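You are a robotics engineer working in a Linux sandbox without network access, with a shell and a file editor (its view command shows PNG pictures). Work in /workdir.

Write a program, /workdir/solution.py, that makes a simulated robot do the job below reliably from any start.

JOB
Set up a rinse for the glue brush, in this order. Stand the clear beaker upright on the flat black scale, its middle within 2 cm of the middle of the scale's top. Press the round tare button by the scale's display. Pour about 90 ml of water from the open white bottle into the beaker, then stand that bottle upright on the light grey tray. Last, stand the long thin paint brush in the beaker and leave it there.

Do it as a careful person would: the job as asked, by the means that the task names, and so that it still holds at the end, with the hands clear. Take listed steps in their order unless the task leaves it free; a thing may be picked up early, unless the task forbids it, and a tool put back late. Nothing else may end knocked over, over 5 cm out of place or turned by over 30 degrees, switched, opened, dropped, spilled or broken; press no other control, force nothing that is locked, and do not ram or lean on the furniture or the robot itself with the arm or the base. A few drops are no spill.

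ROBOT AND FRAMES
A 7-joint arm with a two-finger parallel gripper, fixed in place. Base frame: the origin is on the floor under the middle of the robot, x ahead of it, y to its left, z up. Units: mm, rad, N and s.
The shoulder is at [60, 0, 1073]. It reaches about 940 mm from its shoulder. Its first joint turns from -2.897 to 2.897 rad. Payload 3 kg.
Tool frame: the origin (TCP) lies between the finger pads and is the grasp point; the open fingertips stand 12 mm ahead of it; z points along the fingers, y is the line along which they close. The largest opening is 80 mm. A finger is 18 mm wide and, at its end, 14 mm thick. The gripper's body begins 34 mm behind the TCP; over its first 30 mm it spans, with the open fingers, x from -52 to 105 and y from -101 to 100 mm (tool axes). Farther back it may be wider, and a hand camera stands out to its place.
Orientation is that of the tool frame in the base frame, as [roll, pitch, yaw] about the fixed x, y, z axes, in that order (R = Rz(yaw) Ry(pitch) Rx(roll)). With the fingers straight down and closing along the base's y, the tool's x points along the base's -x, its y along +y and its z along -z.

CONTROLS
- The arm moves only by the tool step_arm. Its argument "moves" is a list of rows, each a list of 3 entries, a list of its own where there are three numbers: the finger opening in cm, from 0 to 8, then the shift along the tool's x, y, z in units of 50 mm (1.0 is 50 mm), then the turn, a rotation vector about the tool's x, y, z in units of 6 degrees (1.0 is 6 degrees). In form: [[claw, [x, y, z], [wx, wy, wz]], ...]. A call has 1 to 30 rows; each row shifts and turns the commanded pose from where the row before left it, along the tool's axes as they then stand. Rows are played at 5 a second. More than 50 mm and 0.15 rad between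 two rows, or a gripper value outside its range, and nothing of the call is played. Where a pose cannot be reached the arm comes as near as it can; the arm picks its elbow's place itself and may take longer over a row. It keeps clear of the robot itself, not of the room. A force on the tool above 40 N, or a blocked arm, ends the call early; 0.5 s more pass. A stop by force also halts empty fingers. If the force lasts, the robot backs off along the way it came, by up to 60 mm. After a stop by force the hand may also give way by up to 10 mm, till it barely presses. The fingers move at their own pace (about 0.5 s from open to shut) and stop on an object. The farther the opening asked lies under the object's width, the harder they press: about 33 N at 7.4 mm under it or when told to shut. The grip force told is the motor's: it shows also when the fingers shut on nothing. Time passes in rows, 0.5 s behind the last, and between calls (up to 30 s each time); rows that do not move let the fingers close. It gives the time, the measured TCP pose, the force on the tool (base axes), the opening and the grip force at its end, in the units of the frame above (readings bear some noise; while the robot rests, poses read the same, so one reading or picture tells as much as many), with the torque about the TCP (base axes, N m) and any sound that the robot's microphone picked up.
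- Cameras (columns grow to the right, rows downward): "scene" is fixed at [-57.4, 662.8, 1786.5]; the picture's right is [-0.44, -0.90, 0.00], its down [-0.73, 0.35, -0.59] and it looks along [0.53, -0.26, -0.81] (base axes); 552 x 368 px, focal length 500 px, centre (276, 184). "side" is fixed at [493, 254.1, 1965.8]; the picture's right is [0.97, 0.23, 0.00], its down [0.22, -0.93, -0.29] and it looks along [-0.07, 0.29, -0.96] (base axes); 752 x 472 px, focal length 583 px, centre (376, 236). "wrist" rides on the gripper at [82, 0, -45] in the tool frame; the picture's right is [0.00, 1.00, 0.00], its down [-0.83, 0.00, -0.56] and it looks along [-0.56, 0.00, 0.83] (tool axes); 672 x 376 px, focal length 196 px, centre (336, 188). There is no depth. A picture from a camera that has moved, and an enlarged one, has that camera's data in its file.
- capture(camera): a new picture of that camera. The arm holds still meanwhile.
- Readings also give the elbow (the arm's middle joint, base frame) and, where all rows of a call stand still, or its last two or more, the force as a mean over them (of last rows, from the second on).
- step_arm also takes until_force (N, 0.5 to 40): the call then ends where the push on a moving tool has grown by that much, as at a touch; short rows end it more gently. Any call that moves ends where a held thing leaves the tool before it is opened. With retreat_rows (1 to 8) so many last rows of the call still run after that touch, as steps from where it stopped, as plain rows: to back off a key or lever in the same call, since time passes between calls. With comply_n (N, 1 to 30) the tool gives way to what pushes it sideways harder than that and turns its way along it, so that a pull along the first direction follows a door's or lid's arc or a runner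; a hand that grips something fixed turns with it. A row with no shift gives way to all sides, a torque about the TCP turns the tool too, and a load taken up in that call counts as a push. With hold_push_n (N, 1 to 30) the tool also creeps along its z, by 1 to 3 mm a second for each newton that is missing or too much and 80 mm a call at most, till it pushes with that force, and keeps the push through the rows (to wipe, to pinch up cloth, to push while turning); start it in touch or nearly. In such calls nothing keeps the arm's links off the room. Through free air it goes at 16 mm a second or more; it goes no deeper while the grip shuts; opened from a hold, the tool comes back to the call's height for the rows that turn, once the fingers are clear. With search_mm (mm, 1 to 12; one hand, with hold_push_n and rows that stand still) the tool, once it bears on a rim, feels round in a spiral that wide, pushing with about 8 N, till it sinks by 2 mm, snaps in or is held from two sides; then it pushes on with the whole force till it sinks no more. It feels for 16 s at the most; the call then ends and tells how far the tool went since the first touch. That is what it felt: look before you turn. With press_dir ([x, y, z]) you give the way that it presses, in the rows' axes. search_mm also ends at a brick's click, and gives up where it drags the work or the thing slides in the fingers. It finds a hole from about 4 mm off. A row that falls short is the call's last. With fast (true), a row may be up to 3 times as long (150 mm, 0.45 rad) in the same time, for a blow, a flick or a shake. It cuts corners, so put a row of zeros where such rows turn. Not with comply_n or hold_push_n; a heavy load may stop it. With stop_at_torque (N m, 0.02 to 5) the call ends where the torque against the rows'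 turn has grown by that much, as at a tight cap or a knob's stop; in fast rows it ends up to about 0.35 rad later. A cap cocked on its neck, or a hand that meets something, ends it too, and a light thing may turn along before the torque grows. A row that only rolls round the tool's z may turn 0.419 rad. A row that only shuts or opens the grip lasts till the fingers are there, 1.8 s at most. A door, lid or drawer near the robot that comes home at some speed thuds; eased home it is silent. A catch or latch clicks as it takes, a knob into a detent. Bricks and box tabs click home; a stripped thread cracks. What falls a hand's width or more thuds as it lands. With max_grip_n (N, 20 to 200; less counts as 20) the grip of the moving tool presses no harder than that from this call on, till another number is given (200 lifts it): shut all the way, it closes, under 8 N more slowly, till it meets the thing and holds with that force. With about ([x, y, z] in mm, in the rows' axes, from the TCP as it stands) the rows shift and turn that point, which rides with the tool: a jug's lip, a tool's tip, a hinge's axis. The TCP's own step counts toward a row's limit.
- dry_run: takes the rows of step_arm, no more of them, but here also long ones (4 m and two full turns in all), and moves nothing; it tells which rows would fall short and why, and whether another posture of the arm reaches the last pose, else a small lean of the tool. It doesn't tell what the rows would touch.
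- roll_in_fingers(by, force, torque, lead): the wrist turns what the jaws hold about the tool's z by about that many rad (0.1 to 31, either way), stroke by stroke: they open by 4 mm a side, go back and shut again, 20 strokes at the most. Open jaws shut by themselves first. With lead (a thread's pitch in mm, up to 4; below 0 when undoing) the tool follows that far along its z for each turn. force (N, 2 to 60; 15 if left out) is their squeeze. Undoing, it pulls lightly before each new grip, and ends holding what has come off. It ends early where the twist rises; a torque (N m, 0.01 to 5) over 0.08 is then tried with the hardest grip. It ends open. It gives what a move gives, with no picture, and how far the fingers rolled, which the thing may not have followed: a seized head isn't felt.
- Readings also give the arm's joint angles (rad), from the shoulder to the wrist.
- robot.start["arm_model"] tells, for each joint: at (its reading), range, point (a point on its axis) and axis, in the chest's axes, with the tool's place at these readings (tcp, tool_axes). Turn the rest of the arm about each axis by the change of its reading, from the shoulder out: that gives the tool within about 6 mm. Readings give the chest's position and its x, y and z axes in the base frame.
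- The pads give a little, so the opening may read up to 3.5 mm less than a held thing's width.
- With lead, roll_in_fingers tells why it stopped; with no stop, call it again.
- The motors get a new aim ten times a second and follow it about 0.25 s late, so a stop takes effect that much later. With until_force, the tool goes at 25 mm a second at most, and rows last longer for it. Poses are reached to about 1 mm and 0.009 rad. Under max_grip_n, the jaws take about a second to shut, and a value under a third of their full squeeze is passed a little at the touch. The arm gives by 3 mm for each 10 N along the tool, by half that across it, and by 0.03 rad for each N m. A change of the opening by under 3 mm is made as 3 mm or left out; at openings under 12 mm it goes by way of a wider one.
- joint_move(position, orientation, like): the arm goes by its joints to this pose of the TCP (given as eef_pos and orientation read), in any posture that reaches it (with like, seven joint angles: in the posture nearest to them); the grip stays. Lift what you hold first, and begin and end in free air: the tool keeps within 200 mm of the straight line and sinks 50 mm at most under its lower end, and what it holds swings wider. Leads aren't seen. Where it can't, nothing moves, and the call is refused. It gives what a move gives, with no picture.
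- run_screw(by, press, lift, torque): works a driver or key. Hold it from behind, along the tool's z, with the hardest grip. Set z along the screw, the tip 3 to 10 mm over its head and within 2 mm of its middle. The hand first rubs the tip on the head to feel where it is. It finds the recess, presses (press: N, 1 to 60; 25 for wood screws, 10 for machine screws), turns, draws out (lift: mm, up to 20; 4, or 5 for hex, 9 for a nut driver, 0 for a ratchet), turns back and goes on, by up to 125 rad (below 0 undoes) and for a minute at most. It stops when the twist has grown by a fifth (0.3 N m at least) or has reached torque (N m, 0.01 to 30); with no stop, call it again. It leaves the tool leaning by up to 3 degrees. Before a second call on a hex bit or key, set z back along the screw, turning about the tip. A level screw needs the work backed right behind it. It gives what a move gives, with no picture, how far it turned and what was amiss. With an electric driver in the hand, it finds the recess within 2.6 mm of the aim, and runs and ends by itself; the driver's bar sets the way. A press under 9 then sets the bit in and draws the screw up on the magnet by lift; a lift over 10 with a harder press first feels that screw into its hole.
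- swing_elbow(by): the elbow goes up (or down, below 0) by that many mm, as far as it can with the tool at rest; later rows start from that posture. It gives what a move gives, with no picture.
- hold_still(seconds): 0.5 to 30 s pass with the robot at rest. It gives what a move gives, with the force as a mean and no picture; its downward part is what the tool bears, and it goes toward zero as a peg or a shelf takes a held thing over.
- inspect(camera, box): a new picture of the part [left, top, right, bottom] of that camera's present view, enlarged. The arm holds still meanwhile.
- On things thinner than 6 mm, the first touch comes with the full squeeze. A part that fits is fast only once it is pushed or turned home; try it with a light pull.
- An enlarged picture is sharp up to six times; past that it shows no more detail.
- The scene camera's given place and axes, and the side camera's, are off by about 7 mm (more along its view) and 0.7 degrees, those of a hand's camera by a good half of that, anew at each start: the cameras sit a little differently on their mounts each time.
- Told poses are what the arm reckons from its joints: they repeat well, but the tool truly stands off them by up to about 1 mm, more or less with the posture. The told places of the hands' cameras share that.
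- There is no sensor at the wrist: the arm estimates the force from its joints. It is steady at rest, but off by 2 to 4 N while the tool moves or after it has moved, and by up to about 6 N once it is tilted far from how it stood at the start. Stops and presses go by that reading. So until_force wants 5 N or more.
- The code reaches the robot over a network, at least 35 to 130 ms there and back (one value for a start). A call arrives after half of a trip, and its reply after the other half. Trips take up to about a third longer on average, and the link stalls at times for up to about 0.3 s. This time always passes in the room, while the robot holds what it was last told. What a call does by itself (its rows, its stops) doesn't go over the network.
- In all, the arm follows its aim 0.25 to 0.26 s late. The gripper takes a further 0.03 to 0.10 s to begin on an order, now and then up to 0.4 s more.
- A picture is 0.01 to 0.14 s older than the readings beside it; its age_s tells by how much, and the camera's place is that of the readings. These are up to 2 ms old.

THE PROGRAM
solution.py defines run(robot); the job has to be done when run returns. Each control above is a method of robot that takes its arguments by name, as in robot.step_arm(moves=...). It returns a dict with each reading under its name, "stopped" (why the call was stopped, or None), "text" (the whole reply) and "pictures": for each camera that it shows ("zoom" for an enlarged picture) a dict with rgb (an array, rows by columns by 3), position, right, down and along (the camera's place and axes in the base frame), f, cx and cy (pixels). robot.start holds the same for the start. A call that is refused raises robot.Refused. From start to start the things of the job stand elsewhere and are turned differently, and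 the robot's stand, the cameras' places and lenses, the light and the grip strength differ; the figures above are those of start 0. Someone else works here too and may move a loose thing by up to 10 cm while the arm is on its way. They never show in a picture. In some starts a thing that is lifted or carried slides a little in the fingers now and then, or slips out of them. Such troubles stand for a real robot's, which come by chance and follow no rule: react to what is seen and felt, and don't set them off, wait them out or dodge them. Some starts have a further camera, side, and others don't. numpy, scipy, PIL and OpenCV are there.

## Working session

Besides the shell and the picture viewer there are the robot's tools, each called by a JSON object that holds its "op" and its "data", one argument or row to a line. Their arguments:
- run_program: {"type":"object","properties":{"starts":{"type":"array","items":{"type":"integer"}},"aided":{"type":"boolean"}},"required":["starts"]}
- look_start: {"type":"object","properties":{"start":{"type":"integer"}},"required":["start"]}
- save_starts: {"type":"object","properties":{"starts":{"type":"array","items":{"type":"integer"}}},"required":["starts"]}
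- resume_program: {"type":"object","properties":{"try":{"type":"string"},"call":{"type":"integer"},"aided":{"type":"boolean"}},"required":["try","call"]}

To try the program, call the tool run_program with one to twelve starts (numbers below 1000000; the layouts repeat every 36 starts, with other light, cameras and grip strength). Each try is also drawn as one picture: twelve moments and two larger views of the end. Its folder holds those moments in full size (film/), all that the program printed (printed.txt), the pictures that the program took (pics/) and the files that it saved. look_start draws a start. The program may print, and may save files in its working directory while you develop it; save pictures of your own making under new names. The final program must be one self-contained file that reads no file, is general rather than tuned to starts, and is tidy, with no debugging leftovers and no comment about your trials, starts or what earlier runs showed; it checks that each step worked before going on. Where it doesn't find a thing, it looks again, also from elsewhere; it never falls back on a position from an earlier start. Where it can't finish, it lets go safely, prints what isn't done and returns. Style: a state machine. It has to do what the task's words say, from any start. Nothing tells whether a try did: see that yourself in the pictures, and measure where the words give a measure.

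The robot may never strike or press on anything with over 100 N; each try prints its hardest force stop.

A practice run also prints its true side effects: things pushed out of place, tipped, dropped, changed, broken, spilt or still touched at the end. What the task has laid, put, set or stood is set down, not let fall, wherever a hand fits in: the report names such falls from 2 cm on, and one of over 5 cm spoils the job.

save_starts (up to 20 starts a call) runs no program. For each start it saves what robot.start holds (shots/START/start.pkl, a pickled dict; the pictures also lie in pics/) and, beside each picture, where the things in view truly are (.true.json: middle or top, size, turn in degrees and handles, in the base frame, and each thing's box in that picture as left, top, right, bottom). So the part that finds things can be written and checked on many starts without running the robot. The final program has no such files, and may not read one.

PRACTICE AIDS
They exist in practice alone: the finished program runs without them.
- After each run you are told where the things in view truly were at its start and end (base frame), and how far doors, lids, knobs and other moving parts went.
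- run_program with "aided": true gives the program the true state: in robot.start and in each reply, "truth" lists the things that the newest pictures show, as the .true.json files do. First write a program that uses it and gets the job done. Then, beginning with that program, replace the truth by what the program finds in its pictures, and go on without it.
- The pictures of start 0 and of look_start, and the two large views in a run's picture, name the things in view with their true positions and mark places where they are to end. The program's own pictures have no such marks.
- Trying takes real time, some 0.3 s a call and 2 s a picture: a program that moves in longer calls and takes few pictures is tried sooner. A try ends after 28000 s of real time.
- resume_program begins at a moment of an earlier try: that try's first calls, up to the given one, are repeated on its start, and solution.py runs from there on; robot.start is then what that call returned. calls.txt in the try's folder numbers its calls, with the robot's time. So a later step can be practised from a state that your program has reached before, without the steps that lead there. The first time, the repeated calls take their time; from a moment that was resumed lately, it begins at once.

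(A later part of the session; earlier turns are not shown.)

View /workdir/dev/out.png

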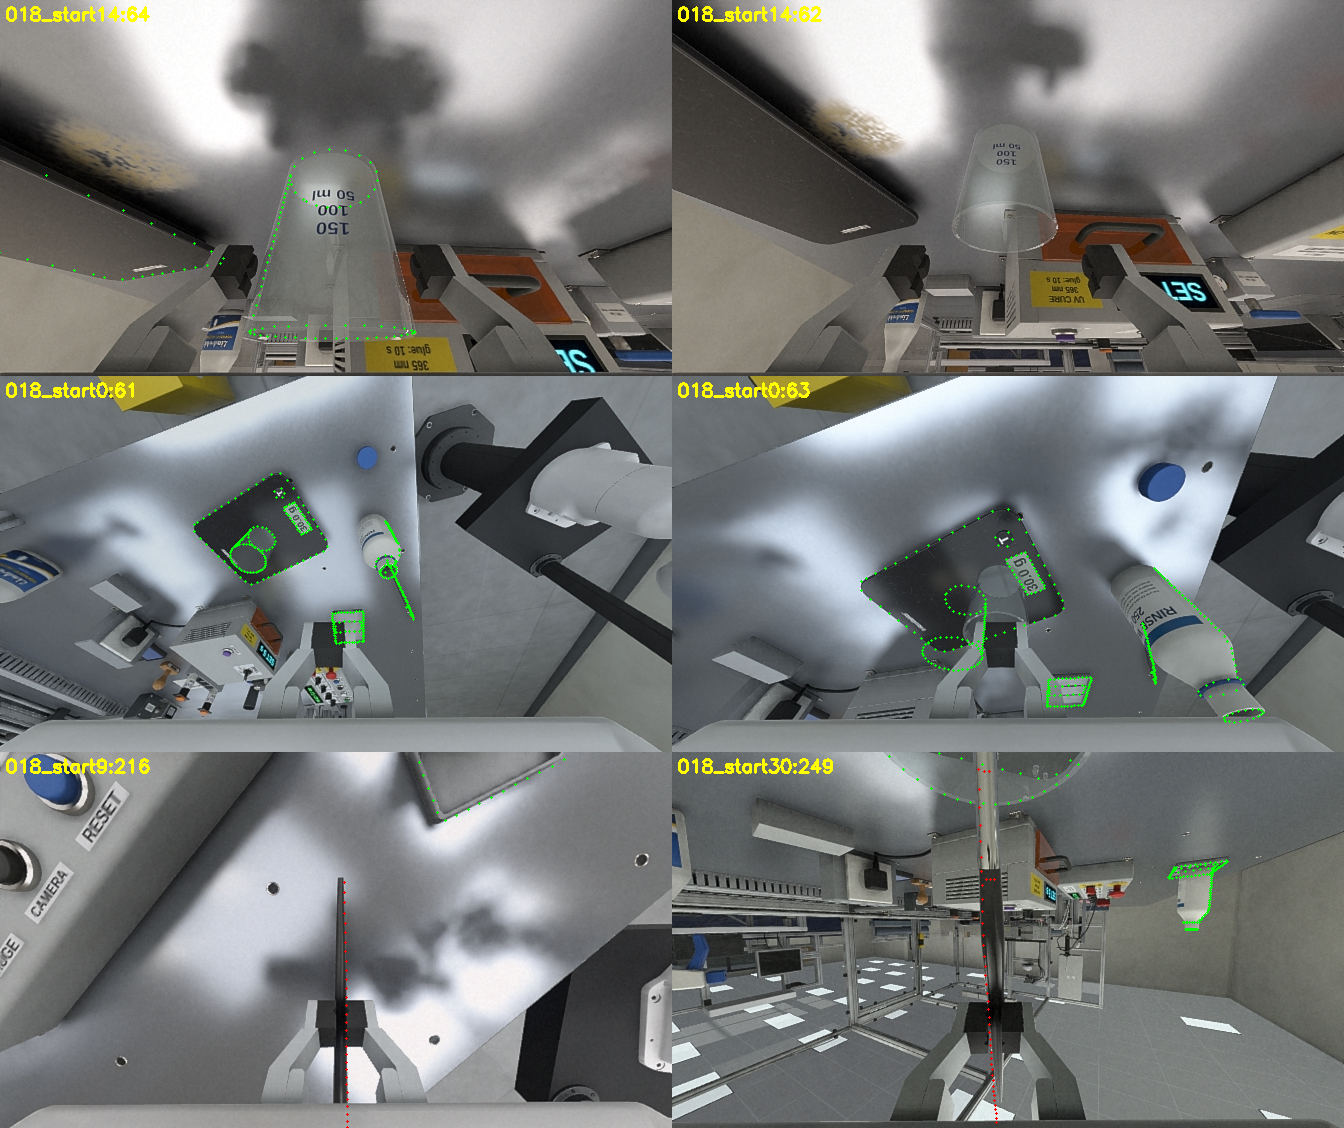

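```bash
cd /workdir && wc -l src/*.py && cat src/a_head.py src/b_things.py src/c_plan.py
```

```text
  123 src/a_head.py
   80 src/b_things.py
  203 src/c_plan.py
   73 src/d_hand.py
  147 src/e1_view.py
  244 src/e2_match.py
   45 src/e3_display.py
   43 src/e4_eye.py
  153 src/f_ways.py
  123 src/g1_things.py
  167 src/g2_worker.py
  231 src/g3_job.py
 1632 total
"""Set up a rinse for the glue brush.

A state machine stands the beaker on the scale, tares it, pours 90 ml from the
bottle by the scale's display, stands the bottle on the tray and leans the brush
in the beaker.  Things are found by matching their outlines in the hand camera's
pictures; every motion is first played through on a model of the arm and bench.

Units are mm, rad, N and g.  Poses are 4 x 4 matrices in the base frame, often in
batches.  A thing's frame lies in the middle of its foot, with z up.
"""
from collections import Counter, defaultdict
from contextlib import suppress
from dataclasses import dataclass, replace
from functools import cached_property, partial
from itertools import combinations

import cv2
import numpy as np
from numpy.linalg import inv
from scipy import fft
from scipy.optimize import least_squares
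from scipy.spatial.distance import cdist
from scipy.spatial.transform import Rotation

deg = np.radians
X, Y, Z = np.eye(3)

BENCH_Z = 900.0
WANTED_GRAMS = 90.0
OPEN, SHUT = 80.0, 0.0
FAR = 500.0


class Trouble(Exception):
    """A step didn't work out."""


# ------------------------------------------------------------------ geometry

def shift(offset):
    """Poses that only shift."""
    offset = np.asarray(offset, float)
    pose = np.zeros(offset.shape[:-1] + (4, 4)) + np.eye(4)
    pose[..., :3, 3] = offset
    return pose


def spin(vector):
    """Poses that only turn, by these rotation vectors."""
    vector = np.asarray(vector, float)
    pose = shift(np.zeros(vector.shape))
    matrices = Rotation.from_rotvec(vector.reshape(-1, 3)).as_matrix()
    pose[..., :3, :3] = matrices.reshape(vector.shape + (3,))
    return pose


def turn(axis, angle):
    return spin(np.multiply.outer(angle, axis))


def slide(axis, length):
    return shift(np.multiply.outer(length, axis))


def raised(poses, mm):
    return slide(Z, mm) @ poses


def backed(poses, mm):
    return poses @ slide(Z, -np.asarray(mm))


def place_of(pose):
    return pose[..., :3, 3]


def yaw_of(pose):
    return np.arctan2(pose[..., 1, 0], pose[..., 0, 0])


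def tilt_of(pose):
    return np.arccos(np.clip(pose[..., 2, 2], -1, 1))


def apply(pose, points):
    """Points (M x 3) of the pose's own frame, in the frame that it is given in."""
    return np.asarray(points, float) @ np.swapaxes(pose[..., :3, :3], -1, -2) + pose[..., None, :3, 3]


def rotation_between(start, end):
    """The rotation vector, in start's axes, that leads to end."""
    relative = np.swapaxes(start[..., :3, :3], -1, -2) @ end[..., :3, :3]
    return Rotation.from_matrix(relative.reshape(-1, 3, 3)).as_rotvec().reshape(relative.shape[:-1])


def between(start, end, mm, rad):
    """Poses on the straight way from start to end, in steps no longer than given."""
    way, vector = place_of(end) - place_of(start), rotation_between(start, end)
    count = int(np.ceil(max(1.0, length(way).max() / mm, length(vector).max() / rad)))
    return [shift(way * k / count) @ start @ spin(vector * k / count) for k in range(1, count + 1)]


def length(vectors):
    return np.linalg.norm(vectors, axis=-1)


def unit(vectors):
    return vectors / np.maximum(length(vectors), 1e-9)[..., None]


def grid(*ranges):
    """All combinations of the values, as one flat array for each range."""
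    return [axis.ravel() for axis in np.meshgrid(*ranges, indexing="ij")]


def turns(stop, step):
    return deg(np.arange(0, stop, step))


def hand_axes(heading, tilt):
    """The tool with its camera on the side of heading, and its fingers tilted that way from straight down."""
    return turn(Z, heading) @ turn(Y, -np.asarray(tilt)) @ turn(X, np.pi)


# ------------------------------------------------------- what the things are like

BEAKER_HEIGHT, BEAKER_RADIUS = 75.0, 27.5
BOTTLE_HEIGHT, NECK_RADIUS = 148.0, 12.0
BRUSH_HALF, BRUSH_AXIS = 112.5, 5.0
SCALE_TOP, TRAY_FLOOR = 18.0, 7.0
COLUMN_RADIUS = 130.0
BENCH_FRONT, BENCH_END = -297.0, 664.0    # its edges, along its own y and x
TARE_BUTTON = np.array([55.0, -86.0, 21.0])
DISPLAY_MIDDLE, DISPLAY_HALF = np.array([0.0, -86.0, 18.3]), np.array([30.0, 12.0])

# The opening that takes a thing, and its width between the fingers.
OPENINGS = {"beaker": 76.0, "bottle": OPEN, "brush": 40.0}
WIDTHS = {"beaker": 58.0, "bottle": 58.0, "brush": 6.5}

# The beaker on its side, seen from the spot under its middle.
ON_ITS_SIDE = shift([-BEAKER_HEIGHT / 2, 0, BEAKER_RADIUS]) @ turn(Y, deg(88))

# Upright prisms to keep clear of: x, y, half length, half width, rounding, top.
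# The bench's frame lies under the stop button of its control panel.
SOLIDS = {
    "beaker": [(0, 0, 0, 0, 30, 75)],
    "bottle": [(0, 0, 0, 0, 30, 115), (0, 0, 0, 0, 17, 148)],
    "scale": [(0, 0, 67, 92, 18, 19)],
    "tray": [(0, 0, 64, 39, 4, 11)],
    "brush": [(0, 0, 108, 0, 5, 10)],
    "bench": [(-107, 55, 154, 85, 0, 46), (-109, 60, 120, 0, 18, 63), (-155, 5, 76, 0, 12, 54),
              (0, 0, 0, 0, 19, 71), (212, 206, 96, 86, 0, 111), (212, 172, 45, 0, 18, 128),
              (212, 118, 80, 6, 0, 58), (211, 100, 31, 12, 8, 49),
              (-40, 265, 140, 55, 0, 115), (546, -218, 0, 0, 17, 17),
              (150, 600, 600, 260, 0, 260), (-700, 350, 410, 330, 0, 330)],
}

FLAT = ("scale", "tray", "brush")

# Balls that stand for a thing while it is held: x, y, z, radius.
FOOT_RING = [(np.cos(a), np.sin(a)) for a in deg(np.arange(0, 360, 45))]
BALLS = {
    "beaker": np.array([(22 * c, 22 * s, z, 7) for c, s in FOOT_RING for z in (7, 68)] + [(0, 0, 37, 29)]),
    "bottle": np.array([(23 * c, 23 * s, 7, 7) for c, s in FOOT_RING]
                       + [(0, 0, z, 30) for z in (30, 50, 70, 85, 97)]
                       + [(0, 0, 114, 20), (0, 0, 130, 15.5), (0, 0, 141, 13.5)]),
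    "brush": np.array([(x, 0, BRUSH_AXIS, 5) for x in np.linspace(-108, 108, 13)]),
}

HAND_BALLS = np.array(
    [(0, y, z, 21) for y in np.linspace(-80, 80, 7) for z in (-55, -92)]
    + [(x, y, -40, 6) for x in (-14, 14) for y in np.linspace(-94, 94, 9)]
    + [(-40, y, z, 14) for y in (-6, 6) for z in (-55, -70)]
    + [(90, 0, -68, 25), (55, 0, -86, 10), (0, 0, -138, 47), (-50, -50, -130, 27), (0, 85, -115, 20)])


def finger_balls(opening):
    return np.array([(x, side * (opening / 2 + y), z, radius) for side in (-1, 1)
                     for x, y, z, radius in ((-3, 7, 5, 7.5), (3, 7, 5, 7.5), (0, 9, -8, 9), (0, 17, -24, 11))])


def moved_balls(pose, balls):
    centres = apply(pose, balls[:, :3])
    return np.concatenate([centres, np.broadcast_to(balls[:, 3:], centres.shape[:-1] + (1,))], -1)


def lowest(balls):
    return (balls[..., 2] - balls[..., 3]).min(-1)


def gap_to_solids(balls, poses):
    """The least distance from each set of balls (N x M x 4) to the solids of the named things."""
    balls = balls.astype(np.float32)
    gap = np.full(len(balls), FAR)
    for name, pose in poses.items():
        local = apply(inv(pose), balls[..., :3]).astype(np.float32)
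        for x, y, half_x, half_y, rounding, top in SOLIDS[name]:
            aside = np.hypot(np.maximum(abs(local[..., 0] - x) - half_x, 0),
                             np.maximum(abs(local[..., 1] - y) - half_y, 0)) - rounding
            distance = np.hypot(np.maximum(aside, 0), np.maximum(local[..., 2] - top, 0))
            gap = np.minimum(gap, (distance - balls[..., 3]).min(1))
    return gap


# ---------------------------------------------------------------- planning

class Arm:
    """The arm's kinematics, for batches of postures."""

    def __init__(self, start):
        model = start["arm_model"]
        chest = shift(start["chest position"])
        chest[:3, :3] = np.transpose(start["chest axes"])
        self.at = np.array(model["at"])
        self.low, self.high = np.transpose(model["range"])
        self.points = apply(chest, model["point"])
        self.axes = unit(np.array(model["axis"]) @ chest[:3, :3].T)
        self.crosses = [np.cross(np.eye(3), axis) for axis in self.axes]
        self.tool = shift(model["tcp"])
        self.tool[:3, :3] = Rotation.from_matrix(np.transpose(model["tool_axes"])).as_matrix()
        self.tool = chest @ self.tool
        self.shoulder = self.points[0]

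    def forward(self, joints):
        """The tool's poses, and a point and the axis of each joint."""
        frame = shift(np.zeros((len(joints), 3)))
        points, axes = [], []
        for point, axis, cross, angle in zip(self.points, self.axes, self.crosses, (joints - self.at).T):
            points.append(frame[:, :3, :3] @ point + place_of(frame))
            axes.append(frame[:, :3, :3] @ axis)
            angle = angle[:, None, None]
            frame[:, :3, :3] = frame[:, :3, :3] @ (np.eye(3) + np.sin(angle) * cross
                                                   + (1 - np.cos(angle)) * (cross @ cross))
            frame[:, :3, 3] = points[-1] - frame[:, :3, :3] @ point
        return frame @ self.tool, np.stack(points, 1), np.stack(axes, 1)

    def approach(self, joints, goals, rounds):
        """Steps to the goals by the least joint motion, as the arm itself does; also tells the miss."""
        for _ in range(rounds):
            tool, points, axes = self.forward(joints)
            miss = np.concatenate([(place_of(goals) - place_of(tool)) / 300,
                                   (tool[:, :3, :3] @ rotation_between(tool, goals)[..., None])[..., 0]], 1)
            effect = np.concatenate([np.cross(axes, place_of(tool)[:, None] - points) / 300, axes], 2)
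            normal = np.swapaxes(effect, 1, 2) @ effect + 4e-4 * np.eye(6)
            step = (effect @ np.linalg.solve(normal, miss[..., None]))[..., 0]
            step /= np.maximum(abs(step).max(1, keepdims=True) / 0.5, 1)
            joints = np.clip(joints + step, self.low, self.high)
        return joints, length(miss)

    def postures(self, goals, near):
        """Elbow-up postures that reach the goals, with the number of the goal that each reaches."""
        swing, forearm, wrist = grid((-0.7, 0.0, 0.7), (-1.6, 0.0, 1.6), (-2.6, 0.6))
        seeds = np.stack([swing, 0.3 + 0 * swing, -swing, 1.8 + 0 * swing, forearm, 1 + 0 * swing, wrist], 1)
        which = np.repeat(np.arange(len(goals)), len(seeds) + 1)
        joints = np.tile(np.vstack([seeds, near]), (len(goals), 1))
        offset = place_of(goals)[which] - self.shoulder
        fresh = np.arange(len(joints)) % (len(seeds) + 1) < len(seeds)
        joints[fresh, 0] += np.arctan2(offset[fresh, 1], offset[fresh, 0])
        joints, miss = self.approach(joints, goals[which], 22)
        elbow = self.forward(joints)[1][:, 3]
        good = (miss < 2e-3) & (elbow[:, 2] > self.shoulder[2] + 60) & (self.room(joints) > 0.1)
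        _, first = np.unique(np.c_[which, np.round(joints[:, 4:] / 0.5)][good], axis=0, return_index=True)
        return joints[good][first], which[good][first]

    def room(self, joints):
        """How far the tightest joint is from the end of its range."""
        return np.minimum(joints - self.low, self.high - joints).min(-1)

    def balls(self, joints):
        """The tool's poses, and balls that stand for the forearm, the wrist and the hand."""
        tool, points, axes = self.forward(joints)
        elbow, wrist, across, out = points[:, 3], points[:, 5], axes[:, 5], tool[:, :3, 2]
        head = place_of(tool) - 207 * out
        centres = [elbow, wrist - 240 * axes[:, 4], wrist - 140 * axes[:, 4] + 70 * across,
                   wrist + 60 * across, wrist, (wrist + head) / 2, head + 10 * out, head - 38 * out]
        radii = np.broadcast_to([[70], [65], [45], [62], [58], [50], [50], [50]], (len(joints), 8, 1))
        links = np.concatenate([np.stack(centres, 1), radii], 2)
        return tool, np.concatenate([links, moved_balls(tool, HAND_BALLS)], 1)


@dataclass
class Leg:
    """What the hand does on one leg of a route."""
    opening: float
    target: str = ""        # the thing that is handled: no obstacle at all
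    carried: bool = False
    touches: tuple = ()     # what the fingers and the carried thing may touch

    def touching(self, *names):
        return replace(self, touches=names)


class Planner:
    """Knows the arm and the places of all things, and tells how near the one comes to the others."""

    def __init__(self, arm, places):
        self.arm, self.places = arm, places

    def gap(self, tools, body, leg, grips=None):
        """The least clearance of the body's balls, the fingers and what they carry; flat things need less of it."""
        tip = moved_balls(tools, finger_balls(leg.opening))
        if leg.carried:
            tip = np.concatenate([tip, moved_balls(tools @ grips, BALLS[leg.target])], 1)
        others = {name: pose for name, pose in self.places.items() if name != leg.target}
        near = {name: gap_to_solids(tip, {name: pose}) for name, pose in others.items()}
        near["top"] = lowest(tip) - BENCH_Z
        gaps = [gap_to_solids(body, others), lowest(body) - BENCH_Z]
        for name in near.keys() - set(leg.touches):
            gaps.append(near[name] + 25 * (near[name] > 7) * (name in ("top", *FLAT)))
        outer = np.concatenate([body[:, -len(HAND_BALLS):], tip], 1)
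        gaps.append((length(outer[..., :2] - self.arm.shoulder[:2]) - outer[..., 3]).min(1) - COLUMN_RADIUS)
        return np.min(gaps, 0)

    def from_here(self, joints, pose, grip):
        """The one route that is where the arm is."""
        return Routes(self, joints[None], joints[None], pose[None, None], grip[None], np.full(1, FAR), np.zeros(1))

    def from_anywhere(self, goals, joints):
        """Routes that begin at the goals in any posture, with the number of each one's goal."""
        postures, which = self.arm.postures(goals, joints)
        if not len(which):
            raise Trouble("the place is out of reach")
        way = postures - joints
        gap = np.min([self.gap(*self.arm.balls(joints + share * way), Leg(OPEN))
                      for share in np.linspace(0.2, 1, 5)], 0)
        effort = 0.3 * abs(way).max(1) + 0.08 * abs(way).sum(1)
        return Routes(self, postures, postures, goals[which, None], goals[which], gap - 15, effort), which


@dataclass
class Routes:
    """A batch of motions through their waypoints, played on the model, with what each one costs."""
    planner: Planner
    first: np.ndarray       # the joints at the first waypoint
    joints: np.ndarray      # and at the last
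    poses: np.ndarray
    grips: np.ndarray       # the carried thing's pose in the tool's frame
    gap: np.ndarray         # the least clearance on the way
    effort: np.ndarray

    def __len__(self):
        return len(self.joints)

    def __getitem__(self, which):
        return Routes(self.planner, self.first[which], self.joints[which], self.poses[which],
                      self.grips[which], self.gap[which], self.effort[which])

    @property
    def last(self):
        return self.poses[:, -1]

    @property
    def places(self):
        """The carried thing's poses at the waypoints."""
        return self.poses @ self.grips[:, None]

    @property
    def cost(self):
        tightness = 40 / np.maximum(self.gap, 1) + 0.02 * np.maximum(40 - self.gap, 0)
        return np.where(self.gap > 1, self.effort + tightness, np.inf)

    def best(self, count=1):
        order = np.argsort(self.cost)[:count]
        order = order[np.isfinite(self.cost[order])]
        if not len(order):
            raise Trouble("no clear way was found")
        return self[order]

    def fork(self, *ranges):
        """A copy of each route for each combination of the values, and the values of each copy."""
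        which, *values = grid(np.arange(len(self)), *ranges)
        return self[which], *values

    def charged(self, effort):
        return replace(self, effort=self.effort + effort)

    def to(self, goals, leg):
        """The routes, led on straight to the goals."""
        arm = self.planner.arm
        joints, gap, effort = self.joints.copy(), self.gap.copy(), self.effort.copy()
        steps = between(self.last, goals, 30, 0.2)
        for poses in steps:
            live = np.isfinite(effort) & (gap > 1)
            if not live.any():
                break
            reached, miss = arm.approach(joints[live], poses[live], 3)
            stride, room = abs(reached - joints[live]).max(1), arm.room(reached)
            strain = 8 * np.maximum(0.35 - room, 0) ** 2 + 2 * np.maximum(0.8 - reached[:, 3], 0)
            fails = (miss > 0.01) | (stride > 0.45) | (room < 0.05)
            effort[live] += np.where(fails, np.inf, 0.25 * stride + strain / len(steps))
            gap[live] = np.minimum(gap[live], self.planner.gap(*arm.balls(reached), leg, self.grips[live]))
            joints[live] = reached
        poses = np.concatenate([self.poses, steps[-1][:, None]], 1)
        return replace(self, joints=joints, poses=poses, gap=gap, effort=effort)

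    def carry(self, places, leg):
        """The routes, led on so that the carried thing goes through these poses."""
        routes = self
        for place in places:
            routes = routes.to(place @ inv(self.grips), leg)
        return routes

    def lift(self, heights, leg):
        """The routes, led straight up till all of the carried thing is at these heights or higher."""
        foot = lowest(moved_balls(self.places[:, -1], BALLS[leg.target]))
        return self.to(raised(self.last, np.maximum(heights - foot, 0)), leg.touching("top", *SOLIDS))
```

```bash
cd /workdir && cat src/d_hand.py src/e1_view.py src/e2_match.py
```

```text
# ------------------------------------------------------------------- moving

class Hand:
    """Moves the tool, and keeps the pose that it was last told to take."""

    def __init__(self, robot):
        self.robot = robot
        self.reading = robot.start
        self.aim = self.pose
        self.opening = OPEN

    @property
    def pose(self):
        pose = shift(self.reading["eef_pos"])
        pose[:3, :3] = Rotation.from_euler("xyz", self.reading["orientation"]).as_matrix()
        return pose

    @property
    def joints(self):
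        return np.array(self.reading["joint angles"])

    @property
    def width(self):
        return self.reading["gripper_width"]

    def play(self, rows, aim, **options):
        """Plays the rows that lead to aim; tells whether the tool got there."""
        try:
            self.reading = self.robot.step_arm(moves=rows, **options)
        except self.robot.Refused as refusal:
            raise Trouble(f"the arm can't move so ({refusal})")
        arrived = (not self.reading["stopped"] and length(place_of(self.pose) - place_of(aim)) < 6
                   and length(rotation_between(self.pose, aim)) < 0.05)
        self.aim = aim if arrived else self.pose
        return arrived

    def run(self, goals, mm, rad, **options):
        """Goes straight from goal to goal; tells whether it got to the last one."""
        poses = [self.aim]
        for goal in goals:
            poses += between(poses[-1], goal, mm, rad)
        rows = [[self.opening / 10, (place_of(inv(a) @ b) / 50).tolist(),
                 (rotation_between(a, b) / deg(6)).tolist()] for a, b in zip(poses, poses[1:])]
        return all(self.play(rows[i:i + 30], poses[min(i + 30, len(rows))], **options)
                   for i in range(0, len(rows), 30))

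    def move(self, *goals, mm=35.0, rad=0.13):
        if not self.run(goals, mm, rad):
            raise Trouble(f"the arm stopped short ({self.reading['stopped']})")

    def feel(self, goal, force, mm=1.5):
        """Creeps towards the goal till it meets something; tells whether it did."""
        return not self.run([goal], mm, 0.05, until_force=force)

    def grip(self, opening):
        self.opening = opening
        self.play([[opening / 10, [0, 0, 0], [0, 0, 0]]] * 2, self.aim)

    def swing_to(self, pose, joints):
        """Goes by the joints to the pose, in that posture; tells whether the arm found a way."""
        orientation = Rotation.from_matrix(pose[:3, :3]).as_euler("xyz")
        try:
            self.reading = self.robot.joint_move(position=place_of(pose).tolist(),
                                                 orientation=orientation.tolist(), like=joints.tolist())
        except self.robot.Refused:
            return False
        self.aim = self.pose
        return True

    def wait(self, seconds):
        self.reading = self.robot.hold_still(seconds=seconds)


# ------------------------------------------------------------------ pictures

@dataclass
class View:
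    """A picture with the pose of its camera, whose z looks ahead."""
    rgb: np.ndarray
    focal: float
    centre: np.ndarray
    pose: np.ndarray
    screens: tuple = ()     # convex bodies that hide a part of it, as sets of points

    @staticmethod
    def of(picture, screens=()):
        pose = shift(picture["position"])
        pose[:3, :3] = np.transpose([picture["right"], picture["down"], picture["along"]])
        return View(picture["rgb"], picture["f"], np.array([picture["cx"], picture["cy"]]), pose, screens)

    def corrected(self, correction):
        return replace(self, pose=self.pose @ correction)

    def behind(self, points):
        return replace(self, screens=(*self.screens, points))

    @cached_property
    def half(self):
        rgb = cv2.resize(self.rgb, None, fx=0.5, fy=0.5, interpolation=cv2.INTER_AREA)
        return replace(self, rgb=rgb, focal=self.focal / 2, centre=self.centre / 2)

    def reduced(self, points, mm):
        """The view, reduced till so many mm at the nearest of the points span only a few pixels."""
        span = self.focal * mm / length(points - place_of(self.pose)).min()
        return self.half.reduced(points, mm) if span > 3 and len(self.rgb) > 60 else self

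    def pixels(self, points):
        """Where the points show, as complex numbers: column + row * 1j."""
        local = (points - place_of(self.pose)) @ self.pose[:3, :3]
        spots = self.centre + self.focal * local[..., :2] / np.maximum(local[..., 2:], 1e-3)
        return np.clip(spots[..., 0], -1e4, 1e4) + 1j * np.clip(spots[..., 1], -1e4, 1e4)

    @staticmethod
    def sample(image, pixels):
        """The image's values at a 2D array of pixels; zero outside."""
        return cv2.remap(image, (pixels.real - 0.5).astype(np.float32), (pixels.imag - 0.5).astype(np.float32),
                         cv2.INTER_LINEAR)

    @cached_property
    def clear(self):
        """One where the picture isn't hidden by a screen, else zero."""
        mask = np.zeros(self.rgb.shape[:2], np.float32)
        mask[1:-1, 1:-1] = 1
        for points in self.screens:
            cv2.fillConvexPoly(mask, cv2.convexHull(as_pairs(self.pixels(points)).astype(np.int32)), 0)
        return cv2.erode(mask, np.ones((3, 3)))

    @cached_property
    def cues(self):
        """Per pixel: crisp edges, as a vector at twice their normal's angle, then brightness and warmth of colour."""
        colour = cv2.GaussianBlur(np.log(self.rgb + np.float32(25)), None, 0.7)
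        slopes = cv2.Sobel(colour, -1, 1, 0) + 1j * cv2.Sobel(colour, -1, 0, 1)
        tensor = cv2.GaussianBlur(as_pairs((slopes ** 2).sum(2)), None, 0.7)
        power = length(tensor)[..., None] + 1e-9
        edges = tensor / power * np.log1p(np.sqrt(power / (4 * np.median(power) + 0.003)))
        tints = np.dstack([colour.mean(2), colour[..., 0] - colour[..., 2]])
        return np.dstack([edges - cv2.GaussianBlur(edges, None, 3.0),
                          tints - cv2.GaussianBlur(tints, None, 20.0)]).astype(np.float32)

    def read(self, pixels):
        """The edges and the tints at the pixels, both as complex numbers, and whether they are in sight."""
        cues, clear = self.sample(self.cues, pixels).view(np.complex64), self.sample(self.clear, pixels)
        return cues[..., 0] * clear, cues[..., 1] * clear, clear

    def match(self, poses, edges):
        """How well edges show at the points (with their tangents) in each pose, and whether they are in sight."""
        pixels = self.pixels(apply(poses, edges[..., :3]))
        along = self.pixels(apply(poses, edges[..., :3] + edges[..., 3:])) - pixels
        found, _, clear = self.read(pixels)
        return np.tanh(-(found * np.exp(-2j * np.angle(along))).real), clear


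def as_pairs(numbers):
    return np.stack([numbers.real, numbers.imag], -1)


def hand_screens(tool, opening):
    """The corners of the blocks that make up the fingers and the palm."""
    blocks = [np.transpose(grid((-20, 20), (-101, 101), (-34, -40)))]
    for side in (-1, 1):
        for (inner, outer, z), (back_inner, back_outer, back_z) in (((0, 13, 12), (0, 15, -8)),
                                                                    ((5, 16, -4), (10, 28, -34))):
            blocks.append([(x, side * (opening / 2 + y), depth) for x in (-10, 10)
                           for y, depth in ((inner, z), (outer, z), (back_inner, back_z), (back_outer, back_z))])
    return tuple(apply(tool, corners) for corners in blocks)


def level_grid(centre, size, cell, height):
    """A square grid of points at this height, with x along its rows."""
    ticks = cell * (np.arange(size) - size // 2)
    return np.dstack(np.broadcast_arrays(centre[0] + ticks, centre[1] + ticks[:, None], height)).astype(np.float32)


def landmarks(view, centre):
    """Small marks on the bench, seen as from above: their places, rays in the camera's frame and descriptors."""
    points = level_grid(centre, 920, 1.3, BENCH_Z + 30)
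    pixels = view.pixels(points)
    plan = view.sample(cv2.cvtColor(view.rgb, cv2.COLOR_RGB2GRAY), pixels)
    sift = cv2.SIFT_create(contrastThreshold=0.025)
    marks = sift.detect(plan, view.sample(view.clear, pixels).astype(np.uint8))
    upright = {mark.pt: cv2.KeyPoint(*mark.pt, mark.size, 0, 0, mark.octave) for mark in marks if mark.size < 12}
    if len(upright) < 5:
        return None
    marks, descriptors = sift.compute(plan, list(upright.values()))
    places = points[0, 0] + 1.3 * np.array([(mark.pt[0] - 0.25, mark.pt[1] - 0.25, 0) for mark in marks])
    return places, unit(apply(inv(view.pose), places)), descriptors


def calibrate(views, centre):
    """How the hand camera truly sits against its told pose, so that the rays to marks seen twice meet."""
    seen = [(view, *marks) for view in views if (marks := landmarks(view, centre))]
    pairs = []
    for (a, a_places, a_rays, a_looks), (b, b_places, b_rays, b_looks) in combinations(seen, 2):
        unlike = cdist(a_looks, b_looks)
        unlike[cdist(a_places, b_places) > 130] = 1e3
        other, (best, second) = unlike.argmin(1), np.partition(unlike, 1)[:, :2].T
        sure = (unlike.argmin(0)[other] == np.arange(len(other))) & (best < 0.8 * second) & (best < 300)
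        pairs.append((a.pose, a_rays[sure], b.pose, b_rays[other[sure]]))
    if sum(len(pair[1]) for pair in pairs) < 30:
        return np.eye(4)

    def correction(values):
        return shift(values[:3]) @ spin(values[3:])

    def misses(values):
        found = []
        for a, a_rays, b, b_rays in pairs:
            a, b = a @ correction(values), b @ correction(values)
            base = unit(place_of(b) - place_of(a))
            a_rays, b_rays = a_rays @ a[:3, :3].T, b_rays @ b[:3, :3].T
            found.append(np.cross(a_rays, b_rays) @ base
                         / np.hypot(length(np.cross(a_rays, base)), length(np.cross(b_rays, base))))
        return np.concatenate(found)

    values, spread = np.zeros(6), np.array([4, 4, 8, 0.008, 0.008, 0.008])
    for noise in (0.03, 0.015, 0.008, 0.004, 0.002, 0.002, 0.002):
        weights = 1 / np.hypot(noise, misses(values))
        values = least_squares(lambda v: np.r_[misses(v) * weights, v / spread], values, x_scale=spread).x
    return correction(values)

# ------------------------------------------------------------ finding things

SKIN_POINTS = 48    # round a turned body


def loop(x, y, half_x, half_y, rounding, z, spacing):
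    """Points round a level rectangle with rounded corners, and the tangents there."""
    angles = np.linspace(0, 2 * np.pi, 240, endpoint=False) + 1e-3
    corners = np.c_[x + half_x * np.sign(np.cos(angles)), y + half_y * np.sign(np.sin(angles))]
    path = (corners + max(rounding, 1e-3) * np.c_[np.cos(angles), np.sin(angles)]) @ [1, 1j]
    path = np.append(path, path[0])
    along = np.append(0, np.cumsum(abs(np.diff(path))))
    marks = np.arange(spacing / 2, along[-1], spacing)
    points, ahead = np.interp(marks, along, path), np.interp(marks + 0.01, along, path)
    return np.c_[as_pairs(points), np.full(len(marks), z), unit(as_pairs(ahead - points)), 0 * marks]


def ring(radius, z, spacing):
    return loop(0, 0, 0, 0, radius, z, spacing)


def line(start, end, count):
    """Points on a straight edge, and the tangents there."""
    return np.c_[np.linspace(start, end, count), np.tile(unit(np.subtract(end, start)), (count, 1))]


def skin(profile, spacing):
    """Points on a turned body with this (height, radius) profile, and the normals there."""
    heights, radii = np.transpose(profile)
    z, angles = grid(np.arange(heights[0] + spacing / 2, heights[-1], spacing), turns(360, 360 / SKIN_POINTS))
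    slope = np.interp(z + 0.5, heights, radii) - np.interp(z - 0.5, heights, radii)
    outward = np.c_[np.cos(angles), np.sin(angles)]
    return np.c_[outward * np.interp(z, heights, radii)[:, None], z, unit(np.c_[outward, -slope])]


def posed(pose, points):
    """Points with a direction at each, of the pose's own frame."""
    return np.c_[apply(pose, points[:, :3]), points[:, 3:] @ pose[:3, :3].T]


@dataclass
class Shape:
    """What a thing looks like."""
    needed: float               # the score that a match must reach
    yaws: np.ndarray            # the turns that it can be told apart in
    edges: list                 # in pieces that lie at about one height each
    skin: np.ndarray = None     # a turned body, whose outline depends on the view
    sides: tuple = ()           # that outline from straight above, if it is lying
    stripes: tuple = ()         # points, and the tint (brightness + warmth * 1j) by which they stand out along y

    @cached_property
    def points(self):
        return np.vstack([*self.edges, *self.sides])[:, :3]

    @cached_property
    def hull(self):
        return np.vstack([self.points, self.skin[:, :3]])

    def outline(self, eye):
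        """Points and tangents of the edges that show from this place in the thing's frame."""
        if self.skin is None:
            return np.vstack(self.edges)
        sight = unit(self.skin[:, :3] - eye)
        slant = (sight * self.skin[:, 3:]).sum(1).reshape(-1, SKIN_POINTS)
        slant = slant + np.roll(slant, 1, 1)
        grazing = (slant * np.roll(slant, -1, 1) < 0).ravel()
        return np.vstack([*self.edges, np.c_[self.skin[:, :3], np.cross(self.skin[:, 3:], sight)][grazing]])


BEAKER_RINGS = [ring(28.7, BEAKER_HEIGHT, 2.5), ring(26, 2, 4)]
BEAKER_SKIN = skin([(3, 26), (73, 28.5)], 3)
BOTTLE_SKIN = skin([(0, 29), (96, 29), (106, 26.5), (129, 13)], 4)
BRUSH_SKIN = skin([(-112, 1.3), (-70, 2.6), (0, 3.4), (25, 4.2), (52, 3.3), (84, 2.7), (92, 3.2), (112, 0.5)], 5)
NO_MATCH = (np.eye(4), 0.0)
STRIPE_SIDES = np.array([[0, -8, 0], [0, 8, 0]])

SHAPES = {
    "bench": Shape(0.27, turns(360, 2), [loop(-107.5, 55.5, 152.5, 83.5, 0, 45, 14), ring(25, 45, 8),
                                         loop(-164, 114.5, 75, 17.5, 0, 45, 8), loop(10.5, 58.5, 27.5, 27.5, 0, 45, 8),
                                         loop(212, 206, 95, 85, 0, 110, 10), loop(166.5, 171.5, 27.5, 27.5, 0, 110, 10)]),
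    "scale": Shape(0.3, turns(360, 3), [loop(0, 0, 66.5, 91.5, 18, 16, 8), loop(0, -86.5, 30, 12, 0, 18, 3),
                                        loop(55, -86, 0, 0, 9, 21, 5)]),
    "tray": Shape(0.2, turns(180, 4), [loop(0, 0, 64.5, 39.5, 3, 9.5, 4), loop(0, 0, 22.5, 38, 0, 4, 7)]),
    "bottle": Shape(0.2, turns(1, 1), [ring(11.4, BOTTLE_HEIGHT, 2), ring(15.2, 130, 5)], BOTTLE_SKIN),
    "brush": Shape(0.15, turns(360, 2), [line([x, -1.5, 7], [x, 1.5, 7], 5) for x in (53, 84.5)],
                   posed(slide(Z, BRUSH_AXIS) @ turn(Y, np.pi / 2), BRUSH_SKIN),
                   [line([-80, y, BRUSH_AXIS], [50, y, BRUSH_AXIS], 23) for y in (-3.4, 3.4)],
                   [(np.linspace([-100, 0, 5], [50, 0, 5], 31), -1), (np.linspace([86, 0, 5], [107, 0, 5], 12), 1j)]),
    "beaker": Shape(0.2, turns(1, 1), BEAKER_RINGS, BEAKER_SKIN),
    "fallen beaker": Shape(0.2, turns(360, 6),
                           [arc for edge in BEAKER_RINGS
                            for arc in np.array_split(np.roll(posed(ON_ITS_SIDE, edge), len(edge) // 8, 0), 4)],
                           posed(ON_ITS_SIDE, BEAKER_SKIN),
                           [line([-34, 27 * side, 28], [35, 29.5 * side, 30], 24) for side in (-1, 1)]),
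}


def weight_of(counts, views):
    """What sums over so many sightings are divided by: a little more, so that a glimpse counts for less."""
    return np.maximum(counts, 0.6) + 0.15 * len(views)


def outline_in(view, shape, pose):
    return shape.outline(place_of(inv(pose) @ view.pose))


def scores_of(shape, poses, views):
    """How well the shape matches the views in each of the poses, which are close to each other."""
    sums, counts = np.zeros((2, 1 + len(shape.stripes), len(poses)))
    for view in views:
        match, clear = view.match(poses, outline_in(view, shape, poses[len(poses) // 2]))
        sums[0] += match.mean(1)
        counts[0] += clear.mean(1)
        for part, (points, tint) in enumerate(shape.stripes, 1):
            (_, middle, clear), *sides = [view.read(view.pixels(apply(poses, points + side)))
                                          for side in (0, *STRIPE_SIDES)]
            contrast = np.min([((middle - side[1]) * np.conj(tint)).real for side in sides], 0)
            sums[part] += (0.4 * np.tanh(3 * contrast) * clear).mean(1)
            counts[part] += clear.mean(1)
    return (sums / weight_of(counts, views)).mean(0)


def in_sight(shape, pose, views):
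    """Whether one of the views shows most of the shape in this pose."""
    return any(view.match(pose[None], outline_in(view, shape, pose))[1].mean() > 0.7 for view in views)


def fit(shape, pose, views):
    """Climbs, on the level, to the pose that matches best; also tells its score."""
    ticks = np.arange(-2, 3)
    x, y, twist = grid(ticks, ticks, ticks if len(shape.yaws) > 1 else [0])
    views = [view.reduced(apply(pose, shape.points), 2) for view in views]
    for step in (2, 1, 0.5, 0.25):
        poses = shift(step * np.c_[x, y, 0 * x]) @ pose @ turn(Z, step * twist / 100)
        scores = scores_of(shape, poses, views) - 1e-6 * length(np.c_[x, y, twist])
        pose = poses[scores.argmax()]
    return pose, scores.max()


def differ(shape, pose, other, mm):
    """Whether the two poses put some part of the shape further apart than that."""
    return length(apply(pose, shape.points) - apply(other, shape.points)).max() > mm


def from_above(views, points):
    """The spectra of the views' mean edges and tints on a level grid, with the edges' angles as seen from above."""
    edge_sum, tint_sum, count = 0, 0, 0
    for view in views:
        pixels = view.pixels(points)
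        edges, tints, clear = view.read(pixels)
        by_y, by_x = np.gradient(pixels)
        normal = np.exp(-0.5j * np.angle(edges))
        turned = np.exp(2j * np.arctan2((normal * by_y).real, (normal * by_x).real))
        edge_sum, tint_sum, count = edge_sum + np.tanh(abs(edges)) * turned, tint_sum + tints, count + clear
    count = weight_of(count, views)
    return [fft.fft2((total / count).astype(np.complex64)) for total in (edge_sum, tint_sum)]


def stencil(shape):
    """The shape from above, in layers: for each height and cue (0 edges, 1 tints), points and their weights."""
    layers = defaultdict(list)
    for edge in (*shape.edges, *shape.sides):
        layers[round(edge[:, 2].mean()), 0].append((edge[:, :3], -(edge[:, 3] + 1j * edge[:, 4]) ** 2))
    for points, tint in shape.stripes:
        for side, share in zip((0, *STRIPE_SIDES), (40, -20, -20)):
            layers[round(points[0, 2]), 1].append((points + side, share * tint / len(points)))
    return layers


def candidates(shape, views, centre, reach):
    """The likely poses of the shape within reach of the centre and at its height, the likeliest first."""
    radius, layers = length(shape.points[:, :2]).max(), stencil(shape)
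    cell = 3.0 if radius > 100 else 2.0
    size = fft.next_fast_len(int(2 * (reach + radius + 25) / cell))
    views = [view.reduced(centre[None], cell) for view in views]
    maps = {z: from_above(views, level_grid(centre, size, cell, centre[2] + z)) for z in {z for z, _ in layers}}
    best, best_yaw = np.full((size, size), -np.inf), np.zeros((size, size))
    for yaw in shape.yaws:
        spectrum = 0
        for (z, cue), marks in layers.items():
            stamp = np.zeros((size, size), np.complex64)
            for points, weights in marks:
                columns, rows = np.round(apply(turn(Z, yaw), points)[:, :2] / cell).astype(int).T
                np.add.at(stamp, (rows, columns), weights * np.exp(2j * yaw * (cue == 0)))
            spectrum = spectrum + maps[z][cue] * fft.fft2(stamp).conj()
        scores = fft.ifft2(spectrum).real
        best_yaw[scores > best] = yaw
        best = np.maximum(best, scores)
    places = level_grid(centre, size, cell, centre[2])
    peaks = (best == cv2.dilate(best, np.ones((9, 9)))) & (abs(places - centre).max(2) <= reach)
    return (shift(places[peaks]) @ turn(Z, best_yaw[peaks]))[np.argsort(-best[peaks])[:500]]


def search(shape, views, centre, reach, allowed):
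    """The shape's best allowed pose near the centre, and its score."""
    poses = candidates(shape, views, centre, reach)
    fits = [fit(shape, pose, views) for pose in poses[allowed(poses)][:10]]
    if fits and shape.sides:
        fits.append(fit(shape, max(fits, key=score_of)[0] @ turn(Z, np.pi), views))
    return max(fits, key=score_of, default=NO_MATCH)


def score_of(match):
    return match[1]


class Hold:
    """A thing in the fingers. Its edges, as they showed when it was gripped, tell how it has slid since."""

    def __init__(self, name, place, tool, width, view):
        self.name, self.width = name, width
        self.grip = self.first_grip = inv(tool) @ place     # the thing's pose in the tool's frame
        shape, eye = SHAPES[name], place_of(inv(place) @ view.pose)
        edges = np.vstack(shape.edges) if name == "brush" else shape.outline(eye)
        across = np.c_[unit(np.cross(edges[:, 3:], edges[:, :3] - eye)), 0 * edges[:, 3:]]
        band = edges + np.multiply.outer(np.arange(-4, 4.1, 0.25), across)
        match, _ = self.reduced(view, tool).match(place, band)
        best = match.max(0)
        self.edges = band[match.argmax(0), np.arange(len(best))][best > 0.4 * best.max()]

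    def is_firm(self, width):
        """Whether this opening of the fingers shows that they still have the thing by the same part."""
        return width > self.width - min(4, self.width / 2)

    def has_slid(self):
        """Whether the thing has moved so far in the fingers that it had better be gripped anew."""
        was, now = inv(self.first_grip), inv(self.grip)
        return length(place_of(now) - place_of(was)) > 10 or length(rotation_between(was, now)) > deg(12)

    def reduced(self, view, tool):
        return view.reduced(apply(tool @ self.grip, SHAPES[self.name].points), 1.5)

    def follow(self, view, tool):
        """Takes a clear slide or turn between the fingers into the grip."""
        x, z, twist = grid(np.arange(-8, 9), np.arange(-8, 9), np.arange(-18, 19, 1.5))
        grips = shift(np.c_[x, 0 * x, z]) @ turn(Y, deg(twist)) @ self.grip
        match, _ = self.reduced(view, tool).match(tool @ grips, self.edges)
        slid = place_of(inv(grips)) - place_of(inv(self.grip))
        scores = match.mean(1) - 0.012 * length(slid * [1, 1, 5 if self.name == "brush" else 1]) - 0.006 * abs(twist)
        best = scores.argmax()
        if scores[best] > max(scores[len(scores) // 2] + 0.08, 0.12):
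            if differ(SHAPES[self.name], grips[best], self.grip, 3):
                self.grip = grips[best]
```

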